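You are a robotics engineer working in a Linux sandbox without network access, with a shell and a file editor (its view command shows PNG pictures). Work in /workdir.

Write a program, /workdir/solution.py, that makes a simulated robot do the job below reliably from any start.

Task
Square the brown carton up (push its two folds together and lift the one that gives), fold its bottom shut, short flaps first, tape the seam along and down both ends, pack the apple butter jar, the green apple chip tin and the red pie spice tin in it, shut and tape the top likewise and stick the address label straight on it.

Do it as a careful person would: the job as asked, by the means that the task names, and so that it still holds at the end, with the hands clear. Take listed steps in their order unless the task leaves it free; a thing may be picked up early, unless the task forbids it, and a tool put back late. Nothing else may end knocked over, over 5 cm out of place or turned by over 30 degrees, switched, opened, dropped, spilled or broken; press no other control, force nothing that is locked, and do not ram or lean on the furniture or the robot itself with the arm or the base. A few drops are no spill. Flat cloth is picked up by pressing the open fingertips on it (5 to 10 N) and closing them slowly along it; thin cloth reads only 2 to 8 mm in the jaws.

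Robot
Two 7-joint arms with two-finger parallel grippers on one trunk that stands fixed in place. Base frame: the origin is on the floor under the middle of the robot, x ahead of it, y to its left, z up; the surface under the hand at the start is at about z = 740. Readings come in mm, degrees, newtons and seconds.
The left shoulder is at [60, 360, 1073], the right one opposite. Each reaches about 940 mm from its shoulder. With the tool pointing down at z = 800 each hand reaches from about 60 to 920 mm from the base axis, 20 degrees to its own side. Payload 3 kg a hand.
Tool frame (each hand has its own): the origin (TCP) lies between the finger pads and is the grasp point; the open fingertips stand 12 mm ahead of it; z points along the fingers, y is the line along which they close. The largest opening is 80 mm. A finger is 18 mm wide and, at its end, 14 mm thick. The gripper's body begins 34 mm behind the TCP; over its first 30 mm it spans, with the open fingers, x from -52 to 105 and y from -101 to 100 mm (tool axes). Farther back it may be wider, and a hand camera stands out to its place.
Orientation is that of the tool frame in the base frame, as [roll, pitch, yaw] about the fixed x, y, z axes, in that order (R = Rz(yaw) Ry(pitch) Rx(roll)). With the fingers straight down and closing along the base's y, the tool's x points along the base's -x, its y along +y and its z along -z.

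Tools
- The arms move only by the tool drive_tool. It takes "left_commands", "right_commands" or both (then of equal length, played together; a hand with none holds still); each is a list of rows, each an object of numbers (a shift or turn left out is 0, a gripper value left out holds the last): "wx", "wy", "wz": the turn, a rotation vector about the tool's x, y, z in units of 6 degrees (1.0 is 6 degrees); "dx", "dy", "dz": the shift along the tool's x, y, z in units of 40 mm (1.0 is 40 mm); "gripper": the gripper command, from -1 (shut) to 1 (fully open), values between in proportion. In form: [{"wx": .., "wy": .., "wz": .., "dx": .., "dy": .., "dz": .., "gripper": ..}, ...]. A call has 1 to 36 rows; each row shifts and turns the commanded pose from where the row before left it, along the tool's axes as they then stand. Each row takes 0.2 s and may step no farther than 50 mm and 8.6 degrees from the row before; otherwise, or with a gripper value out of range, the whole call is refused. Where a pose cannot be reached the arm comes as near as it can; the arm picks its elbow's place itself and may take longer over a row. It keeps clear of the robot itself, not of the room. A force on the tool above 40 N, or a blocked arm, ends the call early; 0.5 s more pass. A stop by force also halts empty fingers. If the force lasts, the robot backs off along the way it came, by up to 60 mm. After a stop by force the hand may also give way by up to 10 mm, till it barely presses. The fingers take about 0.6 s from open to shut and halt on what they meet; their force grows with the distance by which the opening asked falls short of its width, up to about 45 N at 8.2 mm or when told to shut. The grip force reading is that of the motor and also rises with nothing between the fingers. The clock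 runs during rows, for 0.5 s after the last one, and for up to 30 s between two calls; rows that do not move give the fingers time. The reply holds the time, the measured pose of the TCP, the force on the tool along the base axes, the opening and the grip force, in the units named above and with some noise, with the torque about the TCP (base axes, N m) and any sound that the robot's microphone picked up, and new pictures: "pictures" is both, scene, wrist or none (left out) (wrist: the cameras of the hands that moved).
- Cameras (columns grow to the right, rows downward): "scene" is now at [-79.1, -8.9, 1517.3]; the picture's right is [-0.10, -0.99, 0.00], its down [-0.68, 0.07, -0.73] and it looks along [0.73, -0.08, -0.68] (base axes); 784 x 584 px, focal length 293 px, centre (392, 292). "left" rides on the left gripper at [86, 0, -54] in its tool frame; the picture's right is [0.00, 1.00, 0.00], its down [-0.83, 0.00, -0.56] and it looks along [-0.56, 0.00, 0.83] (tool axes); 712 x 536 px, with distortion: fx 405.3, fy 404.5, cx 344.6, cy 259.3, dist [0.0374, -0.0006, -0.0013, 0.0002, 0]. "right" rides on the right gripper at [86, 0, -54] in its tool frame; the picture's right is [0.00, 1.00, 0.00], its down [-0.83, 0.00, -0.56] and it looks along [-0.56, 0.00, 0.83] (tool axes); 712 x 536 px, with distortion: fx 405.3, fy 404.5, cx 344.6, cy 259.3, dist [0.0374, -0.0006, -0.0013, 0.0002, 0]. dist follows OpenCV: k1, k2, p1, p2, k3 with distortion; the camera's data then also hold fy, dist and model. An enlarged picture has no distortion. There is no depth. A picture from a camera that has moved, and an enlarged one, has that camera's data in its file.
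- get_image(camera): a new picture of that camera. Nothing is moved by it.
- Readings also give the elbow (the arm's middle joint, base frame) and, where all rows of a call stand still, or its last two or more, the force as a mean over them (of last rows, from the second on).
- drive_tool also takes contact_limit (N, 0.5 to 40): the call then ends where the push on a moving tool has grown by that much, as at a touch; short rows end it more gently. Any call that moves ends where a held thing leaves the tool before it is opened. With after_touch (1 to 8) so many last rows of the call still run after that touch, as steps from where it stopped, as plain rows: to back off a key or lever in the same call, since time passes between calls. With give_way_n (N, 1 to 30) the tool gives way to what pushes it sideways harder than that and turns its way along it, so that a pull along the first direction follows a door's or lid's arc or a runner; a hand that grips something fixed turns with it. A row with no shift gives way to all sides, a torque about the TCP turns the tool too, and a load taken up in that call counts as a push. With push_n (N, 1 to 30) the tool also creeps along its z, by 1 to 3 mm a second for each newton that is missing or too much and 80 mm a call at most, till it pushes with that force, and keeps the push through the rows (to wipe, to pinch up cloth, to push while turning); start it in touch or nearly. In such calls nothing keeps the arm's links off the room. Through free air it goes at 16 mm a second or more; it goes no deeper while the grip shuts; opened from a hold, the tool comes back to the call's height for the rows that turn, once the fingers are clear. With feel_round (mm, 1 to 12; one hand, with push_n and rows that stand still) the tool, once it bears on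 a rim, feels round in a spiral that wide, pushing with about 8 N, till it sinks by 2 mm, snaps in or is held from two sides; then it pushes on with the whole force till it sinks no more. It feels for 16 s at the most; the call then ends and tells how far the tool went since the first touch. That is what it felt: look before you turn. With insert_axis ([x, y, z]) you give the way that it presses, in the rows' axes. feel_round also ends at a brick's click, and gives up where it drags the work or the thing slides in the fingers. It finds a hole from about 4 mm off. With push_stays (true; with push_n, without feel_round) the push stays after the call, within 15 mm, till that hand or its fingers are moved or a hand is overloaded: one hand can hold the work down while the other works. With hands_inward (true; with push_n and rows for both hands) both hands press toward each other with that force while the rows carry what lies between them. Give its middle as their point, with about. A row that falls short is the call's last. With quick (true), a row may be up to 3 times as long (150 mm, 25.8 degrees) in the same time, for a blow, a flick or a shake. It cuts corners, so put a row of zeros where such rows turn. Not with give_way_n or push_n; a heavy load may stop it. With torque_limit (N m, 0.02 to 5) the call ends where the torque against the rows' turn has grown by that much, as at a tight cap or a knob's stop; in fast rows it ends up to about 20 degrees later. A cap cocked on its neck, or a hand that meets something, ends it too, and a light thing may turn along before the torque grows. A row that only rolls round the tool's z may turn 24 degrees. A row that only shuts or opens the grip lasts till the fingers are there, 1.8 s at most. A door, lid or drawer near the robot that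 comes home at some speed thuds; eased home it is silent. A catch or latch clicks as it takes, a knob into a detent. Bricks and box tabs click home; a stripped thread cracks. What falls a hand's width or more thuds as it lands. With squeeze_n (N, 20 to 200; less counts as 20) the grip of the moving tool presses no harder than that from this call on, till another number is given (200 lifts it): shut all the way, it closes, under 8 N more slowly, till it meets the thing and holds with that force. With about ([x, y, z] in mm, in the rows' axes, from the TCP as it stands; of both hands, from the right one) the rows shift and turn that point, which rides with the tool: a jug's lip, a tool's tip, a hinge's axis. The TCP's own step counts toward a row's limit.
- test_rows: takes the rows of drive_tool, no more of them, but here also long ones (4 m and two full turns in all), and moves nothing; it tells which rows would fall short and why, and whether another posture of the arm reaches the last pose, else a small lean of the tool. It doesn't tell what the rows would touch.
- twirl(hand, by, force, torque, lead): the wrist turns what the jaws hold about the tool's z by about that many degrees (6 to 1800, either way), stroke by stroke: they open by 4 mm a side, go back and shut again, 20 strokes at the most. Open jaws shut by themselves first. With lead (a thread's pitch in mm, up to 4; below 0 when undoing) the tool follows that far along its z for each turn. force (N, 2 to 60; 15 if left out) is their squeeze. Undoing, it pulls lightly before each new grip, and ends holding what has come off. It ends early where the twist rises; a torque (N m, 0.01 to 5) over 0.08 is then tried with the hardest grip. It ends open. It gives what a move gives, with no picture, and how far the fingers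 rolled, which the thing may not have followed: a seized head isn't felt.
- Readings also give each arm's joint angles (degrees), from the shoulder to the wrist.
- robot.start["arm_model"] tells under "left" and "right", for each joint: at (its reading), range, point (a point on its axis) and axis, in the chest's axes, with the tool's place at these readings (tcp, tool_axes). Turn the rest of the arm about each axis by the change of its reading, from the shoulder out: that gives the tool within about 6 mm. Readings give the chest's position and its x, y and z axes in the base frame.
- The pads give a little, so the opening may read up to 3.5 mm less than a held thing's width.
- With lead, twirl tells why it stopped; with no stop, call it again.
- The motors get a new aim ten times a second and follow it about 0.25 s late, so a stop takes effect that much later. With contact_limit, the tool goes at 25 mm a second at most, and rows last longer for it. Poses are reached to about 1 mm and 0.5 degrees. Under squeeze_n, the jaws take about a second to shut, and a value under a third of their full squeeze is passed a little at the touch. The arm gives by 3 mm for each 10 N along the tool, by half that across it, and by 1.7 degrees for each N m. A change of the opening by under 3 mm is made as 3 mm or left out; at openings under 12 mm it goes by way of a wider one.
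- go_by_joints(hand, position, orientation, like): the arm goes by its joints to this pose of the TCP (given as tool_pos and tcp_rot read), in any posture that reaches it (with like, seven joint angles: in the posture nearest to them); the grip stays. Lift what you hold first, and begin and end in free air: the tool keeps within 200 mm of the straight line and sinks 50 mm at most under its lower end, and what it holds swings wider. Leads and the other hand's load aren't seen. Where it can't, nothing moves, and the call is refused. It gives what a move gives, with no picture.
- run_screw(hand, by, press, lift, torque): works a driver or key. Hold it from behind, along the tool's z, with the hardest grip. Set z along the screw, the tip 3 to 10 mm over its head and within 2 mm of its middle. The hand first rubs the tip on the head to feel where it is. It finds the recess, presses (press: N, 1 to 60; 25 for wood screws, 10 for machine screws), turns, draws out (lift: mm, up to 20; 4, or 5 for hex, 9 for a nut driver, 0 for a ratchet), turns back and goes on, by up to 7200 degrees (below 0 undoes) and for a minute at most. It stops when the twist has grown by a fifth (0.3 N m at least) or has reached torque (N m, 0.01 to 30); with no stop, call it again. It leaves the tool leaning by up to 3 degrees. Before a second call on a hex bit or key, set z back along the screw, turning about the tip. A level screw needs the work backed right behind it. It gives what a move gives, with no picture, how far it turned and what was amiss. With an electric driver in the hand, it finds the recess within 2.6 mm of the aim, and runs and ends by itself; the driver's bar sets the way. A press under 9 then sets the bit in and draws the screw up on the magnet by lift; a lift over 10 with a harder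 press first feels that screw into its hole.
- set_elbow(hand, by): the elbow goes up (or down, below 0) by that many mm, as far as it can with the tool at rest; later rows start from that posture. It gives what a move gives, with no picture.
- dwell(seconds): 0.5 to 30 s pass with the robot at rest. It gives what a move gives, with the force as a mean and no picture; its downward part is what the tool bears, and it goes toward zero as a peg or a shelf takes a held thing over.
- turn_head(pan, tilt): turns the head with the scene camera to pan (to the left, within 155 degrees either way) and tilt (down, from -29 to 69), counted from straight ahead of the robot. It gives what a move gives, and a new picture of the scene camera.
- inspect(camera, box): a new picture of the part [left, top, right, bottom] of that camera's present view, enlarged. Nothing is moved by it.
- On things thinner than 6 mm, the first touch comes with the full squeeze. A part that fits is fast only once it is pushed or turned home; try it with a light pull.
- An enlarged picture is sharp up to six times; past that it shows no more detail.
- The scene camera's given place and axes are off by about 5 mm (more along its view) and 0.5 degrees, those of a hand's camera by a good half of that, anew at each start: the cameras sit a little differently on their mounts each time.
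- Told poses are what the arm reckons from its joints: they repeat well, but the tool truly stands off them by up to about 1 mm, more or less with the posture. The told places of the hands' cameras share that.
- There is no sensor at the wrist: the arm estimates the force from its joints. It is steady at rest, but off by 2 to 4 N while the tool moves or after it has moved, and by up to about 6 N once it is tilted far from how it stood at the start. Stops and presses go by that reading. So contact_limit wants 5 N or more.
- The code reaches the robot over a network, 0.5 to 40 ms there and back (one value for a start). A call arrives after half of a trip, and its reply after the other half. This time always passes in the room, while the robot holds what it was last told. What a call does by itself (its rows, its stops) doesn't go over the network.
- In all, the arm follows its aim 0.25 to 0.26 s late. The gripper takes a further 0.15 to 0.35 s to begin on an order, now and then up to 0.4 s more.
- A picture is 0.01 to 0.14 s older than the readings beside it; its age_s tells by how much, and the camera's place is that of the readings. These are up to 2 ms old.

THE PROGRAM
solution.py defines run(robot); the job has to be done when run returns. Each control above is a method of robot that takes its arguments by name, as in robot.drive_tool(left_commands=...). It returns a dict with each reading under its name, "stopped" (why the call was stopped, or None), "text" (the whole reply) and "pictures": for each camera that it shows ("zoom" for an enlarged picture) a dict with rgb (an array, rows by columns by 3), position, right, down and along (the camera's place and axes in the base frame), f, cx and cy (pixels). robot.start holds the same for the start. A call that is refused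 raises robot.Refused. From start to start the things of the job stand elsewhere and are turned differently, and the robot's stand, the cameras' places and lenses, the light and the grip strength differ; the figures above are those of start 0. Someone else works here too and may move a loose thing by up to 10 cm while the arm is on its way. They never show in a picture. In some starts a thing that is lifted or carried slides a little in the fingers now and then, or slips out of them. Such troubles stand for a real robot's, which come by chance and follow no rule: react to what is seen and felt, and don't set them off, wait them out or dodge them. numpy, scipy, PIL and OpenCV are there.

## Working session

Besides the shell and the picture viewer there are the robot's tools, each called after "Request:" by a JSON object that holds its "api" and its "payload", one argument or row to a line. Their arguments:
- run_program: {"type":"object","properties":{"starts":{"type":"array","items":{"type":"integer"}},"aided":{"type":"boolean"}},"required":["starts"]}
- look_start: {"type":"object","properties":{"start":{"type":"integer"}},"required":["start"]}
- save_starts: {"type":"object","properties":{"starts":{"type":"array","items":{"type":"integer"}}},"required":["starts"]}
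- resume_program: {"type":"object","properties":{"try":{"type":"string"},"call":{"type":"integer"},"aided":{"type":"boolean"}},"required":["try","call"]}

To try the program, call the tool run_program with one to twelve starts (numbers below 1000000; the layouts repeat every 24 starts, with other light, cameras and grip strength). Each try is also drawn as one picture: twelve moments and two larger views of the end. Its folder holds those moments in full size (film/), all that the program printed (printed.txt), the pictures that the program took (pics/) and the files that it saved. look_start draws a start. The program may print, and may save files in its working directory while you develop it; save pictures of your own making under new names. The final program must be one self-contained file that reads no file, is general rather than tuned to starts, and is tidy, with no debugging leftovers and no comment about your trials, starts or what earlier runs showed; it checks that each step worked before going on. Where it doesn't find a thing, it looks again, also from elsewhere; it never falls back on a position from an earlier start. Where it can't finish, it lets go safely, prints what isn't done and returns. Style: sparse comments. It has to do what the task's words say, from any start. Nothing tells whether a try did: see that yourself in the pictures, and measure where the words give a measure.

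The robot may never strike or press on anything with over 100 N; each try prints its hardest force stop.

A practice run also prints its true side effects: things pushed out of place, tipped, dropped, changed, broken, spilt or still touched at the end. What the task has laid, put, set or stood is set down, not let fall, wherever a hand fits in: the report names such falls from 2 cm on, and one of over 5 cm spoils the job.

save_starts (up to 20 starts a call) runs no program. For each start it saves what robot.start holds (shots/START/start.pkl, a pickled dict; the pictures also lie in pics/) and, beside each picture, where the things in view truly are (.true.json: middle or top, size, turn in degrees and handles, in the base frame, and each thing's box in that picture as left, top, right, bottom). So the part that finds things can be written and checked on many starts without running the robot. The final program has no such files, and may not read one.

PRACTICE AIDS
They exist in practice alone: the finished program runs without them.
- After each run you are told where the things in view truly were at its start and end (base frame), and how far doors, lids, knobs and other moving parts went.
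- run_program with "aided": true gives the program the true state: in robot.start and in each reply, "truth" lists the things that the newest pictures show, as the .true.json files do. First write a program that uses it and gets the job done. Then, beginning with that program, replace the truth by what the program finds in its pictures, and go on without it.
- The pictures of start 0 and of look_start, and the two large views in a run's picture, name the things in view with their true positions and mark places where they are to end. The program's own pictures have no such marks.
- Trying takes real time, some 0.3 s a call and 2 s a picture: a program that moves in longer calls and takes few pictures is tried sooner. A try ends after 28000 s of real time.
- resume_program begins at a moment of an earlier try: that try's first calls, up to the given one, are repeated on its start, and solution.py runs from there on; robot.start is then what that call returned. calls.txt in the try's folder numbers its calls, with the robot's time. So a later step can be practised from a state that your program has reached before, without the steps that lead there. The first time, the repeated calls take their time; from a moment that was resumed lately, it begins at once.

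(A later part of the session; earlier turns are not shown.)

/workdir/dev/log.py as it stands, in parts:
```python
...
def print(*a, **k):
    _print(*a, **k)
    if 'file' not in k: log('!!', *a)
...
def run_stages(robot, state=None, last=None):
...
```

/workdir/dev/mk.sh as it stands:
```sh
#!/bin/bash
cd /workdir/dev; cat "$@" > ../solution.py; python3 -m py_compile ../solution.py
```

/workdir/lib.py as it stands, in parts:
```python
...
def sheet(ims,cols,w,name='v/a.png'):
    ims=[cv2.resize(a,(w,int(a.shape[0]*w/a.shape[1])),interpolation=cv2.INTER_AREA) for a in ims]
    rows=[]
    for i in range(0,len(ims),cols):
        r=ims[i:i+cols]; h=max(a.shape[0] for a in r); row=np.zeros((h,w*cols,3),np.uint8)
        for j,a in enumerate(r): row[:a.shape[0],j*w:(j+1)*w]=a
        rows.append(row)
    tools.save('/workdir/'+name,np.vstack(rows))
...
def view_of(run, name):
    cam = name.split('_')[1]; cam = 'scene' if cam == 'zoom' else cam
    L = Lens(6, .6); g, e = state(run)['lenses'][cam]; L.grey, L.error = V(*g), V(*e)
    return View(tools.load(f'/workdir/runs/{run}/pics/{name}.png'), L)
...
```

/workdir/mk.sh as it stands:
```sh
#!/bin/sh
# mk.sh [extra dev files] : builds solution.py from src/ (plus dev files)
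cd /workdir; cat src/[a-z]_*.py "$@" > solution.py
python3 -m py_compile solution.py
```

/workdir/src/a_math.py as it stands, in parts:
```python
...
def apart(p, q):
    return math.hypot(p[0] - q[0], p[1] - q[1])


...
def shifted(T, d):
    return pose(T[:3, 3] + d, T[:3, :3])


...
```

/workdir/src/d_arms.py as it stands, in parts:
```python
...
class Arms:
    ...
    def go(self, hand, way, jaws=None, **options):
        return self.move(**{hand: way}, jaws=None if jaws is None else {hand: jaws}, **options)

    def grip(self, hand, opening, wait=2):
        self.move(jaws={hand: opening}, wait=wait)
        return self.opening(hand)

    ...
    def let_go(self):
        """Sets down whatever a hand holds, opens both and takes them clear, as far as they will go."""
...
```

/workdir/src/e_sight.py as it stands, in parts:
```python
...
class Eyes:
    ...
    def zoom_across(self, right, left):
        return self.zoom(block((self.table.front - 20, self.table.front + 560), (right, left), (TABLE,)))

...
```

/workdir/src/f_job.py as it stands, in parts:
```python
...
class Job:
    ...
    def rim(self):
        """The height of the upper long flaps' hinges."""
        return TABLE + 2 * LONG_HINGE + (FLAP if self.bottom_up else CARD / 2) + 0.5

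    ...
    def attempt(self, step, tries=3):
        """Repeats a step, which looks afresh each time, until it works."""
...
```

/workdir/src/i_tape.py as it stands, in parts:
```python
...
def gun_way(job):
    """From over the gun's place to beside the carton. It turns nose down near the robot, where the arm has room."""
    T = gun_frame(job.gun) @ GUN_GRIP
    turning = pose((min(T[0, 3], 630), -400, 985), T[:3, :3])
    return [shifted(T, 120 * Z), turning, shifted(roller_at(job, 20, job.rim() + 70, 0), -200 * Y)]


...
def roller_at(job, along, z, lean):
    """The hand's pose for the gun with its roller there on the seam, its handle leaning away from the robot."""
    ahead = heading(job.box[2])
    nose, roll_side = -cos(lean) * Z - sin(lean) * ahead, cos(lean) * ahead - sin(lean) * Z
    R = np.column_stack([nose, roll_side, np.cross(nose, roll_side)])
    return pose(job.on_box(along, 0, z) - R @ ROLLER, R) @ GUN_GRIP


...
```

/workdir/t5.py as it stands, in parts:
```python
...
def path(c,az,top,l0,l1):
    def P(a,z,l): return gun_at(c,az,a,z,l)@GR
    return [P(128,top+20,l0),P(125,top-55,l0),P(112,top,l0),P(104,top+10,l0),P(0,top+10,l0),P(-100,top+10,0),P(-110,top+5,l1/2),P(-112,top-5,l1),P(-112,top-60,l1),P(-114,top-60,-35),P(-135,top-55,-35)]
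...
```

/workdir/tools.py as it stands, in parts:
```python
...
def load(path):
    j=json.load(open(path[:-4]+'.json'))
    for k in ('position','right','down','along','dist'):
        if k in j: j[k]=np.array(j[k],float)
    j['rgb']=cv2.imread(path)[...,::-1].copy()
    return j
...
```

View /workdir/v/a.png

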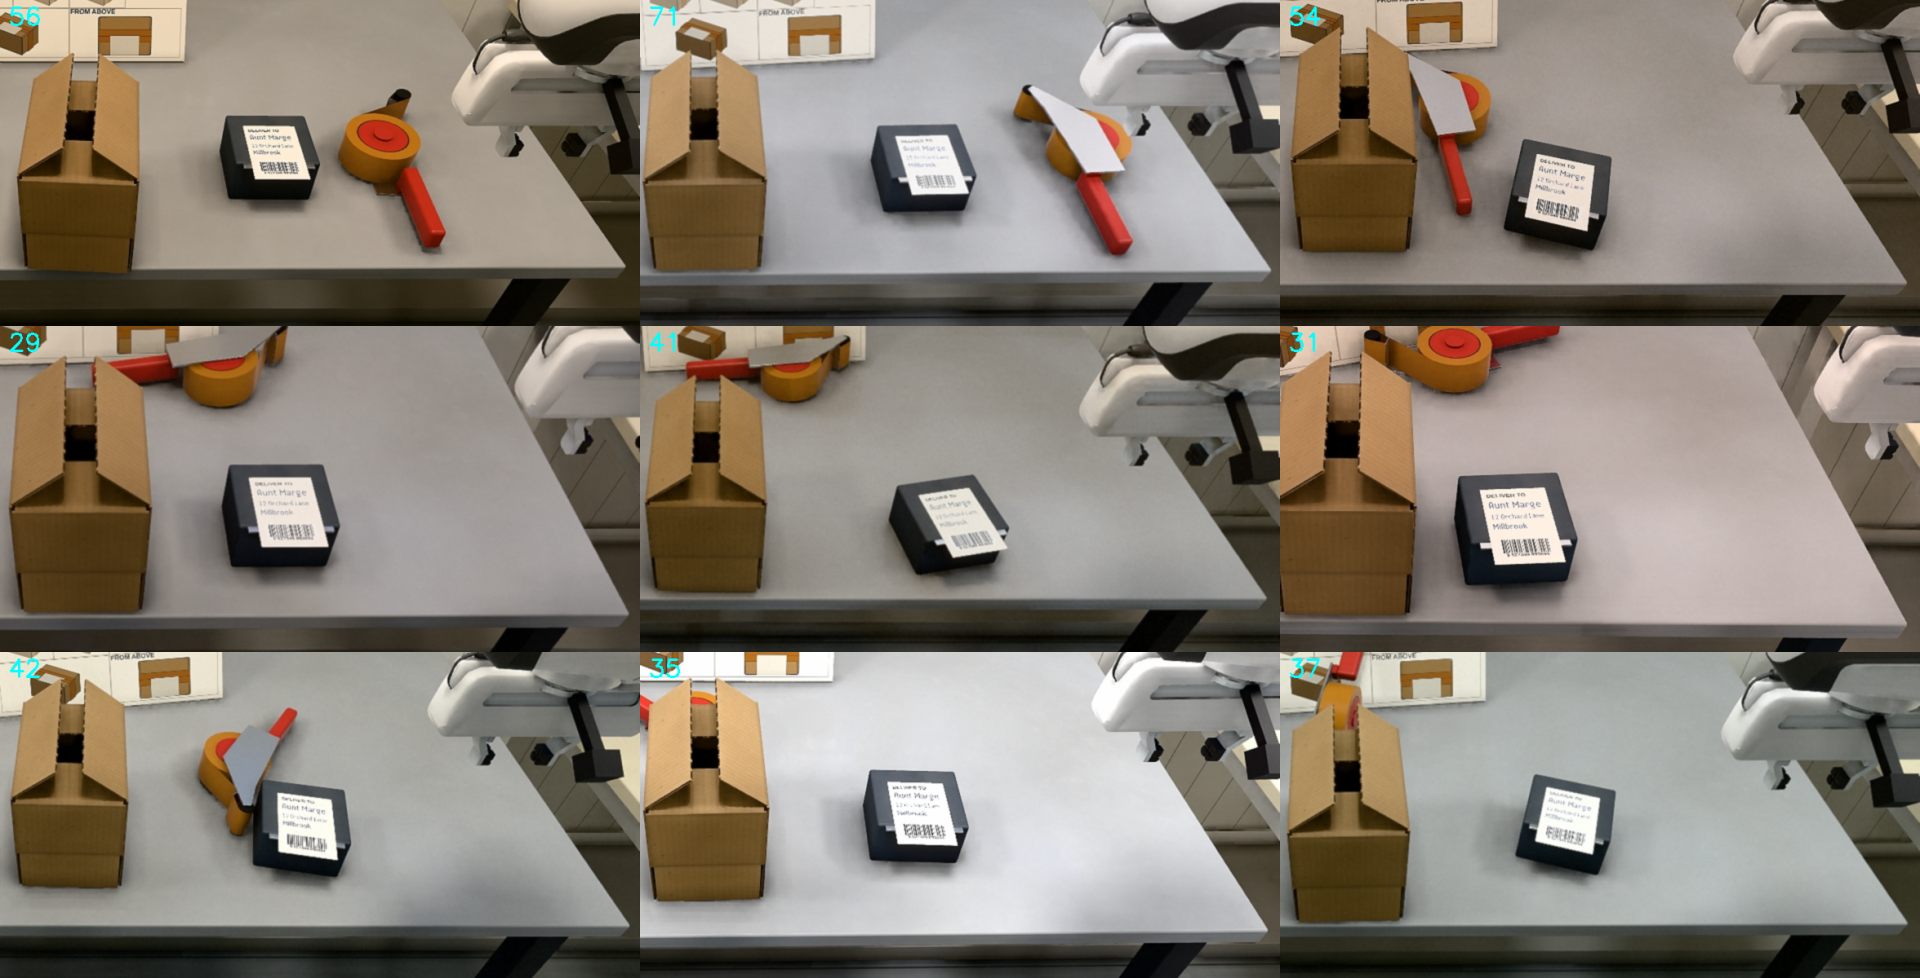

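```bash
cd /workdir; for f in runs/0[5-8]*/log.txt; do grep -H "left the tool" $f | grep -v '!!' | grep -v Trouble| sed 's/|l.*o\([0-9.]*\) g.*STOP/ /; s/: the held.*//' | cut -c1-210; done; ls -d runs/0[5-8]*_start* | wc -l; grep -l "gunback done\|tape2 done" runs/0[5-8]*/log.txt | wc -l
```

```text
runs/056_start1/log.txt:41 [56.4] drive make_room:927>put_one_aside:914   stopped in row 4 (left hand)
runs/056_start7/log.txt:255 [574.7] drive tape_seam:1421>put_gun_down:1278 |r p625.7,-38.7,1163.5 F-2.5,0.5,-0.6 o0.0 g15 q-11,13,29,103,61,70,69 STOP stopped in row 3 (right hand)
runs/056_start8/log.txt:42 [65.9] drive make_room:927>put_one_aside:914   stopped in row 13 (left hand)
runs/056_start8/log.txt:230 [511.1] drive tape_seam:1421>put_gun_down:1278 |r p871.3,-473.5,800.2 F0.8,-0.4,4.0 o0.0 g30 q-9,63,1,64,-1,35,-1 STOP stopped in row 12 (right hand)
runs/056_start9/log.txt:41 [52.0] drive make_room:927>put_one_aside:914   stopped in row 5 (left hand)
runs/057_start7/log.txt:199 [426.6] drive exp:1797 |r p746.3,-358.2,977.3 F0.0,0.1,1.3 T-0.18,0.06,-0.06 o0.0 g16 q13,23,-14,108,9,33,-4 STOP stopped in row 24 (right hand)
runs/059_start7/log.txt:193 [430.3] drive put_gun_down:1831>put_gun_down:1305 |r p686.2,-380.8,933.8 F-0.5,0.5,0.4 o0.0 g16 q21,20,-23,120,15,29,-11 STOP stopped in row 33 (right hand)
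runs/061_start1/log.txt:189 [435.6] drive put_gun_down:1844>put_gun_down:1310 |r p689.0,-241.3,1124.8 F-2.2,-3.4,-1.8 o0.0 g19 q18,23,-29,93,69,95,45 STOP stopped in row 14 (right hand)
runs/061_start1/log.txt:284 [622.0] drive pack_good:1617>lower_into_box:1630   stopped in row 7 (left hand)
runs/061_start10/log.txt:27 [34.1] drive make_room:940>put_one_aside:927   stopped in row 5 (left hand)
runs/061_start12/log.txt:35 [47.4] drive make_room:940>put_one_aside:927   stopped in row 4 (left hand)
runs/061_start12/log.txt:73 [113.9] drive make_room:940>put_one_aside:927   stopped in row 5 (left hand)
runs/061_start4/log.txt:253 [568.1] drive pack_good:1617>lower_into_box:1630   stopped in row 7 (left hand)
runs/061_start6/log.txt:291 [637.2] drive pack_good:1617>lower_into_box:1630   stopped in row 4 (left hand)
runs/061_start8/log.txt:27 [36.8] drive make_room:940>put_one_aside:927   stopped in row 7 (left hand)
runs/067_start7/log.txt:267 [569.9] drive pack_good:1719>lower_into_box:1732   stopped in row 6 (left hand)
runs/068_start7/log.txt:286 [602.3] drive pack_good:1719>lower_into_box:1735   stopped in row 12 (left hand)
runs/070_start0/log.txt:402 [885.9] drive put_gun_down:1948>put_gun_down:1412 |r p657.9,-208.7,1078.3 F-2.4,0.0,-0.1 o0.0 g35 q1,19,-5,104,66,87,47 STOP stopped in row 12 (right hand)
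runs/070_start9/log.txt:364 [768.3] drive tape_seam:1578>take_gun:1397 |r p500.6,-555.5,857.5 F-0.2,0.6,-1.3 T-0.13,0.14,0.06 o0.0 g18 q-0,11,-19,146,39,13,-59 STOP stopped in row 7 (right hand)
runs/073_start0/log.txt:403 [886.1] drive exp:2001>put_gun_down:1426 |r p657.4,-212.6,1075.6 F-2.5,-0.3,0.2 T-0.07,-0.23,-0.18 o0.0 g34 q1,20,-5,103,65,87,47 STOP stopped in row 12 (right hand)
runs/075_start26/log.txt:172 [382.9] drive tape_seam:1595>run_tape:1519 |r p777.7,17.4,1139.6 F-1.0,-1.3,0.8 T-0.16,-0.16,-0.16 o0.0 g31 q21,41,-8,69,86,73,70 STOP stopped in row 10 (right hand)
runs/075_start26/log.txt:173 [383.9] drive tape_seam:1597>leave_seam:1552 |r p777.7,17.4,1139.3 F-0.7,-1.4,0.9 T-0.15,-0.15,-0.14 o0.0 g31 q21,41,-8,69,86,73,70 STOP stopped in row 1 (right hand)
runs/075_start27/log.txt:269 [583.0] drive pack_good:1733>lower_into_box:1746   stopped in row 4 (left hand)
runs/075_start32/log.txt:27 [36.5] drive put_aside:1007>move_good:968   stopped in row 8 (left hand)
runs/075_start44/log.txt:165 [368.8] drive tape_seam:1592>take_gun:1411 |r p744.1,-463.5,846.7 F2.0,0.8,-2.5 T-0.03,0.00,0.08 o0.0 g21 q8,38,-17,104,24,27,-22 STOP stopped in row 6 (right hand)
runs/078_start54/log.txt:27 [38.9] drive put_aside:1022>move_good:983   stopped in row 26 (left hand)
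runs/082_start126/log.txt:369 [792.5] drive tape_seam:1638>take_gun:1454 |r p682.8,-446.7,849.8 F-1.0,0.8,-1.7 T-0.14,0.00,0.00 o0.0 g28 q-2,28,-6,120,4,18,2 STOP stopped in row 6 (right hand)
runs/082_start134/log.txt:283 [607.3] drive pack_good:1779>lower_into_box:1792   stopped in row 8 (left hand)
runs/082_start134/log.txt:325 [687.8] drive pack_good:1779>lower_into_box:1795   stopped in row 11 (left hand)
runs/082_start136/log.txt:157 [347.8] drive tape_seam:1638>take_gun:1454 |r p721.0,-473.1,868.0 F-1.6,0.7,0.9 T-0.02,-0.01,-0.03 o0.0 g30 q8,33,-18,110,24,27,-24 STOP stopped in row 7 (right hand)
runs/082_start140/log.txt:283 [625.6] drive pack_good:1779>lower_into_box:1792   stopped in row 5 (left hand)
runs/084_start143/log.txt:296 [623.9] drive pack_good:1780>lower_into_box:1793   stopped in row 5 (left hand)
runs/084_start151/log.txt:387 [817.1] drive tape_seam:1641>run_tape:1563 |r p631.9,-398.6,983.0 F-0.8,2.1,-0.8 T-0.02,-0.12,0.12 o0.0 g18 q1,5,-5,130,2,31,-4 STOP stopped in row 8 (right hand)
132
64
```

```bash
cd /workdir; ls runs/070_start0/pics | grep png | tail -12; ls runs/061_start1/pics | grep png | sed -n 50,75p | tr '\n' ' '; ls runs/075_start26/pics | grep png | tail -12 | tr '\n' ' '; grep -n "" runs/070_start0/log.txt | sed -n 398,420p | cut -c1-170
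```

```text
470_right.png
472_right.png
475_zoom.png
476_zoom.png
478_right.png
480_right.png
482_right.png
485_zoom.png
486_zoom.png
488_right.png
490_right.png
492_right.png
227_zoom.png 230_left.png 235_zoom.png 237_left.png 239_zoom.png 251_zoom.png 253_left.png 255_zoom.png 257_left.png 269_zoom.png 271_left.png 273_zoom.png 274_zoom.png 277_left.png 282_zoom.png 283_zoom.png 284_zoom.png 287_left.png 298_left.png 300_zoom.png 301_zoom.png 304_left.png 315_left.png 318_zoom.png 319_zoom.png 322_left.png 222_zoom.png 223_zoom.png 229_zoom.png 230_zoom.png 235_zoom.png 238_left.png 240_zoom.png 241_zoom.png 246_zoom.png 247_zoom.png 253_zoom.png 254_zoom.png 398:308 [656.5] drive goods_inside:1697>look_over:741 |l p598.5,12.6,1025.5 F-1.0,0.7,0.1 o79.7 g0 q39,19,-8,100,4,62,32 
399:309 [656.5] get_i goods_inside:1697>look_over:742 back B=90.0 back T=-50.7 front B=90.0 front T=-49.9 left wall=89.9 right B=89.7 right wall=89.9 [614.0, -61.0, 792.0
400:      goods_inside {'gold': 64.3, 'green': -47.6, 'red': 11.7}
401:== red done, call 309, t=656 box [610.5  10.4   1.7]
402:310 [660.0] drive locate_box:830>home:687 |l p451.6,453.2,1040.4 F-0.9,0.8,0.1 o79.7 g0 q17,-26,-29,146,-14,59,-2 
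403:311 [661.6] go_by home:690>swing:669 |l p450.1,450.5,1050.2 F-0.7,0.1,-0.3 o79.7 g0 q-13,-24,-0,147,-0,58,-13 
404:312 [661.6] inspe _logged_box:1920>locate_box:833 back T=-50.7 front T=-49.9 [614.0, -61.0, 792.0] -178.0 90
405:      box standing [610.7  10.5   1.7] [  0.5 -50.4   0.  -49.6  90.2]
406:      locate_standing [  2.  -50.4   2.  -49.6]
407:313 [665.6] drive run_stages:1939>erect_long_flaps:1687 |l p606.7,171.0,884.5 F-1.6,-0.7,0.1 o59.8 g0 q11,20,5,124,36,35,-102 |r p615.7,-150.0,884.4 F-1.9,0.6,-0.4 o6
408:314 [668.1] drive run_stages:1939>erect_long_flaps:1688 |l p608.8,90.5,904.2 F-0.7,1.3,0.4 o59.8 g0 q17,21,7,119,32,34,-91 |r p612.7,-69.9,903.4 F-2.0,-1.8,-0.7 o60.0
409:315 [673.1] drive run_stages:1939>erect_long_flaps:1689 |l p449.7,449.4,1049.7 F0.4,0.2,-0.3 o59.8 g0 q-12,-25,-1,147,-0,57,-12 |r p450.2,-450.5,1049.9 F-1.4,1.1,0.3 
410:316 [673.1] inspe _logged_box:1920>locate_box:833 back T=-10.4 front T=-13.8 [614.0, -60.0, 792.0] -179.0 90
411:      box standing [610.7  11.8   1.5] [  0.5 -10.    0.  -13.4  90.1]
412:      locate_standing [  2. -10.  -2. -14.]
413:== erect done, call 316, t=673 box [610.7  11.8   1.5]
414:317 [673.1] inspe _logged_box:1920>locate_box:833 back T=-10.4 front T=-13.8 [614.0, -60.0, 792.0] -179.0 90
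415:318 [676.9] drive locate_box:841>look_over:741 |l p526.5,9.3,1080.2 F-0.5,0.7,-0.2 o79.7 g0 q8,6,30,110,-4,64,41 
416:319 [676.9] get_i locate_box:841>look_over:742 back T=-10.4 front B=90.0 front T=-13.8 left wall=89.9 right B=89.7 right wall=89.9 [614.0, -60.0, 792.0] -179.0 90
417:320 [680.2] drive locate_box:843>home:687 |l p449.3,449.6,1049.3 F-0.9,0.1,-0.3 o79.7 g0 q-10,-25,-2,148,-1,57,-12 
418:      box standing [611.9  11.7   1.5] [  1.1 -10.1   0.3 -13.1  90.4]
419:      locate_standing [  2. -10.  -2. -14.]
420:321 [684.4] drive fold_flaps:1327>fold_short:1265 |l p507.6,35.5,935.7 F-2.0,1.3,0.5 o0.0 g35 q20,12,17,126,-5,43,-49 
```

```bash
cd /workdir; cat > t12.py <<'E'
from lib import *
ims=[]
for run,names in (('070_start0',['475_zoom','480_right','482_right']),('075_start26',['253_zoom','254_zoom'])):
    for n in names: ims.append(view_of(run,n).rgb.clip(0,255).astype(np.uint8))
fs=sorted(glob.glob('runs/061_start1/pics/*_zoom.png'))
ims.append(view_of('061_start1',os.path.basename(fs[-1])[:-4]).rgb.clip(0,255).astype(np.uint8))
sheet(ims,3,640)
E
python3 t12.py
```

```text
(no output)
```

View /workdir/v/a.png

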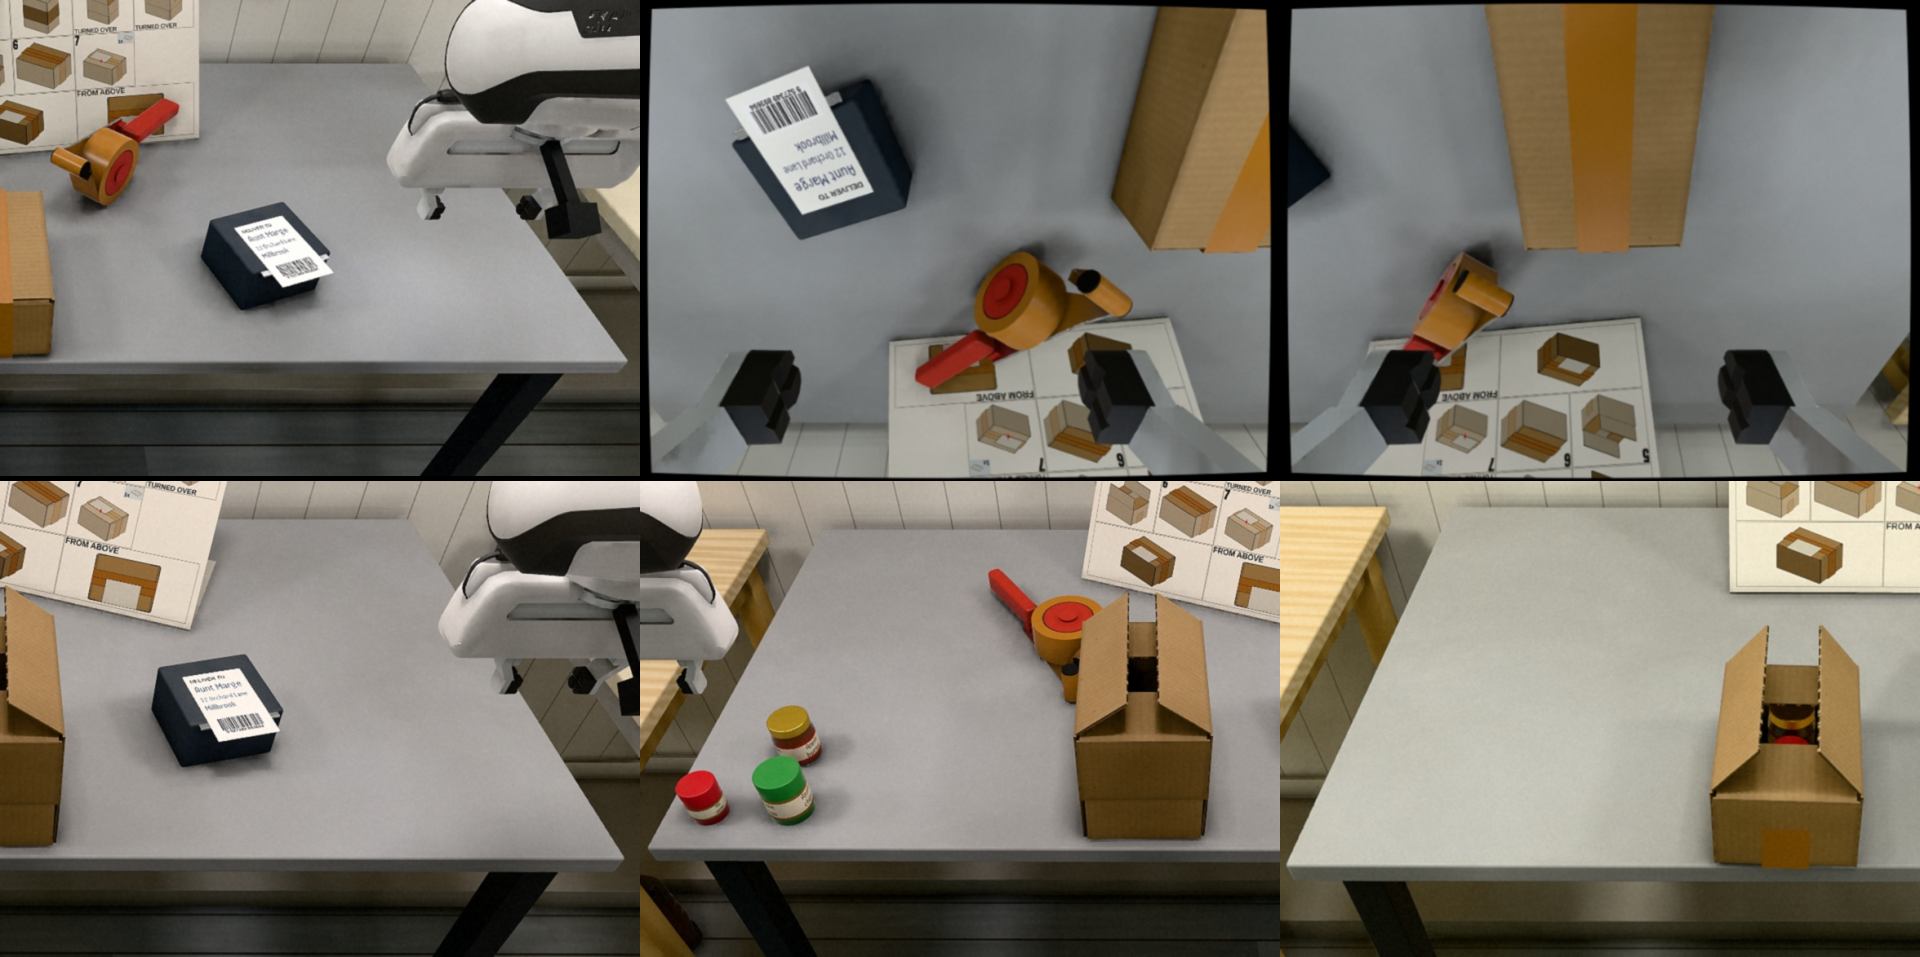

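```bash
cd /workdir; cat runs/0{70,75,77,79,82,84}_start*/printed.txt | grep -v "^done\|^The carton is packed" | sed 's/in row [0-9]* //; s/at call [0-9]*//' | cut -c1-150 | sort | uniq -c | sort -rn; python3 - <<'E'
import glob,json
for f in sorted(glob.glob('/workdir/runs/08[24]_start*/state_gunback.json')):
    d=json.load(open(f)); print(f.split('/')[3], [round(v) for v in d['gun_home']], [round(v) for v in d['label']], round(d['table'][0]), [round(v) for v in d['site'][0]])
E
```

```text
     11 Trying again: the red pie spice tin is not where it was
      8 Trying again: stopped (right hand): the held thing left the tool; the commanded pose is now the measured one
      7 Trying again: stopped (left hand): the held thing left the tool; the commanded pose is now the measured one
      7 Trying again: a pose was out of reach
      6 Trying again: the apple butter jar is not where it was
      5 Trying again: the tape does not run along the seam and down both ends
      4 Trying again: the green apple chip tin is not where it was
      4 Trying again: the goods stand so that the hand cannot get at them
      4 Trying again: the flat carton is not to be seen
      2 Trying again: the tape gun is not to be seen
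      2 Trying again: the robot refused a move (it found no way there; nothing moved)
      2 Trying again: the address label is not to be seen
      2 Trying again: stopped (left hand): the force on the tool passed its limit at 40 N (the readings are from after the stop); the commanded pose is now th
      2 Trying again: neither hand gets at the address label
      2 FAILED square : Trouble('the flat carton is not to be seen')
      2 FAILED label : Trouble('the address label is not to be seen')
      1 Trying again: the carton is not seen standing
      1 Trying again: the carton is not seen opened up
      1 Trying again: the carton has not turned over
      1 Trying again: the cameras do not agree on where the carton lies
      1 Trying again: stopped (right hand): the force on the tool passed its limit at 40 N (the readings are from after the stop); the commanded pose is now t
      1 Trying again: stopped (left hand): the force on the tool passed its limit at 48 N (the readings are from after the stop); the commanded pose is now th
      1 Trying again: a finger struck the flat carton
      1 Stopped: the cameras do not agree on where the carton lies. Not done: finding the things, making room, squaring the carton up, standing it bottom up, 
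      1 Stopped: neither hand gets at the address label. Not done: sticking the label on, pressing the label down, putting the tape gun back.
      1 FAILED tip : Trouble('the carton is not seen standing')
      1 FAILED tape1 : OutOfReach('a pose was out of reach')
      1 FAILED room : Trouble('the red pie spice tin is not where it was')
      1 FAILED room : Trouble('the goods stand so that the hand cannot get at them')
      1 FAILED label : Trouble('the robot refused a move (it found no way there; nothing moved)')
      1 FAILED label : Trouble('a pose was out of reach')
      1 FAILED gunback : Trouble('the tape gun is not to be seen')
082_start126 [723, -434, -12] [542, -258, -18] 456 [610, 10, 1]
082_start132 [742, -525, -7] [622, -350, -27] 456 [610, 10, 1]
082_start133 [708, -522, 31] [628, -299, -19] 508 [610, 10, 1]
082_start134 [805, -387, 19] [542, -214, -5] 456 [610, 10, 1]
082_start135 [805, -543, -8] [593, -377, -8] 508 [610, 10, 1]
082_start136 [757, -458, -3] [699, -251, -1] 556 [646, -15, -3]
082_start137 [713, -513, 7] [575, -334, 11] 508 [610, 10, 1]
082_start138 [808, -396, -1] [565, -322, -11] 456 [610, 10, 1]
082_start139 [704, -503, -11] [674, -333, 15] 508 [610, 10, 1]
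082_start140 [779, -447, -3] [776, -282, 19] 556 [646, -15, -3]
082_start141 [833, -457, -4] [706, -255, -25] 556 [646, -15, -3]
084_start142 [696, -423, 14] [721, -195, 6] 508 [610, 10, 1]
084_start143 [771, -472, 6] [633, -301, 1] 508 [610, 10, 1]
084_start144 [733, -525, -7] [626, -370, 19] 508 [610, 10, 1]
084_start145 [780, -526, 10] [652, -391, 0] 556 [646, -15, -3]
084_start146 [783, -415, -2] [673, -274, 13] 508 [610, 10, 1]
084_start147 [729, -377, 10] [600, -242, 0] 508 [610, 10, 1]
084_start148 [827, -488, 13] [646, -311, -4] 556 [646, -15, -3]
084_start149 [729, -374, 10] [600, -240, 0] 508 [610, 10, 1]
084_start150 [722, -435, -12] [543, -259, -17] 460 [610, 10, 1]
084_start151 [788, -340, -1] [580, -166, 3] 508 [610, 28, 1]
084_start152 [904, -458, -5] [704, -290, -1] 556 [646, -15, -3]
084_start153 [540, -528, 3] [332, -329, -23] 260 [523, 80, 10]
```

```bash
cd /workdir; cat > dev/x30.py <<'E'

DROPS = [([703, -289], -45, 1), ([633, -301], -45, 0), ([543, -258], -60, 1), ([603, -239], -60, 0), ([579, -166], -75, 1), ([593, -270], -75, 0), ([627, -299], -30, 1), ([542, -213], -30, 0), ([700, -249], -60, 1), ([574, -332], -45, 1), ([568, -320], -60, 0), ([706, -255], -45, 0)]
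def drop_gun(job):
    arms = job.arms
    _, lean, up = min(DROPS, key=lambda d: apart(d[0], job.label))
    job.box = job.site.work.copy(); job.bottom_up = bool(up)
    job.attempt(take_gun)
    g = gun_way(job)
    way = g[:2] + [shifted(roller_at(job, 90, job.rim() + 70, lean), -200 * Y)]
    arms.go('right', way, step=25, turn=6)
    arms.grip('right', 50, wait=10)
    arms.let_go()
    job.eyes.zoom_across(job.eyes.table.left - 1300, 100)
    print('dropped at', lean, up)
def run(robot):
    job = run_stages(robot, None, 'look')
    drop_gun(job)
STATE, BASE = None, 0
E
./mk.sh dev/log.py dev/x30.py; python3 - <<'E'
import glob,json
seen={}
for f in sorted(glob.glob('/workdir/runs/07[78]_start*/state_look.json')):
    d=json.load(open(f)); print(f.split('/')[3], [round(v) for v in d['label']])
E
```

```text
077_start29 [603, -239, 0]
077_start31 [579, -166, 3]
077_start35 [593, -270, -3]
077_start37 [627, -299, -19]
077_start38 [542, -213, -5]
077_start40 [700, -249, -1]
077_start41 [574, -332, 11]
077_start42 [568, -320, -11]
077_start45 [706, -255, -24]
077_start54 [543, -258, -17]
077_start56 [703, -289, -1]
077_start71 [633, -301, 1]
078_start29 [603, -239, 0]
078_start31 [579, -166, 3]
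078_start35 [593, -270, -3]
078_start37 [627, -299, -19]
078_start38 [542, -214, -5]
078_start40 [701, -249, -1]
078_start41 [574, -332, 11]
078_start42 [568, -320, -11]
078_start45 [706, -254, -24]
078_start54 [543, -258, -17]
078_start56 [703, -289, -1]
078_start71 [633, -301, 1]
```

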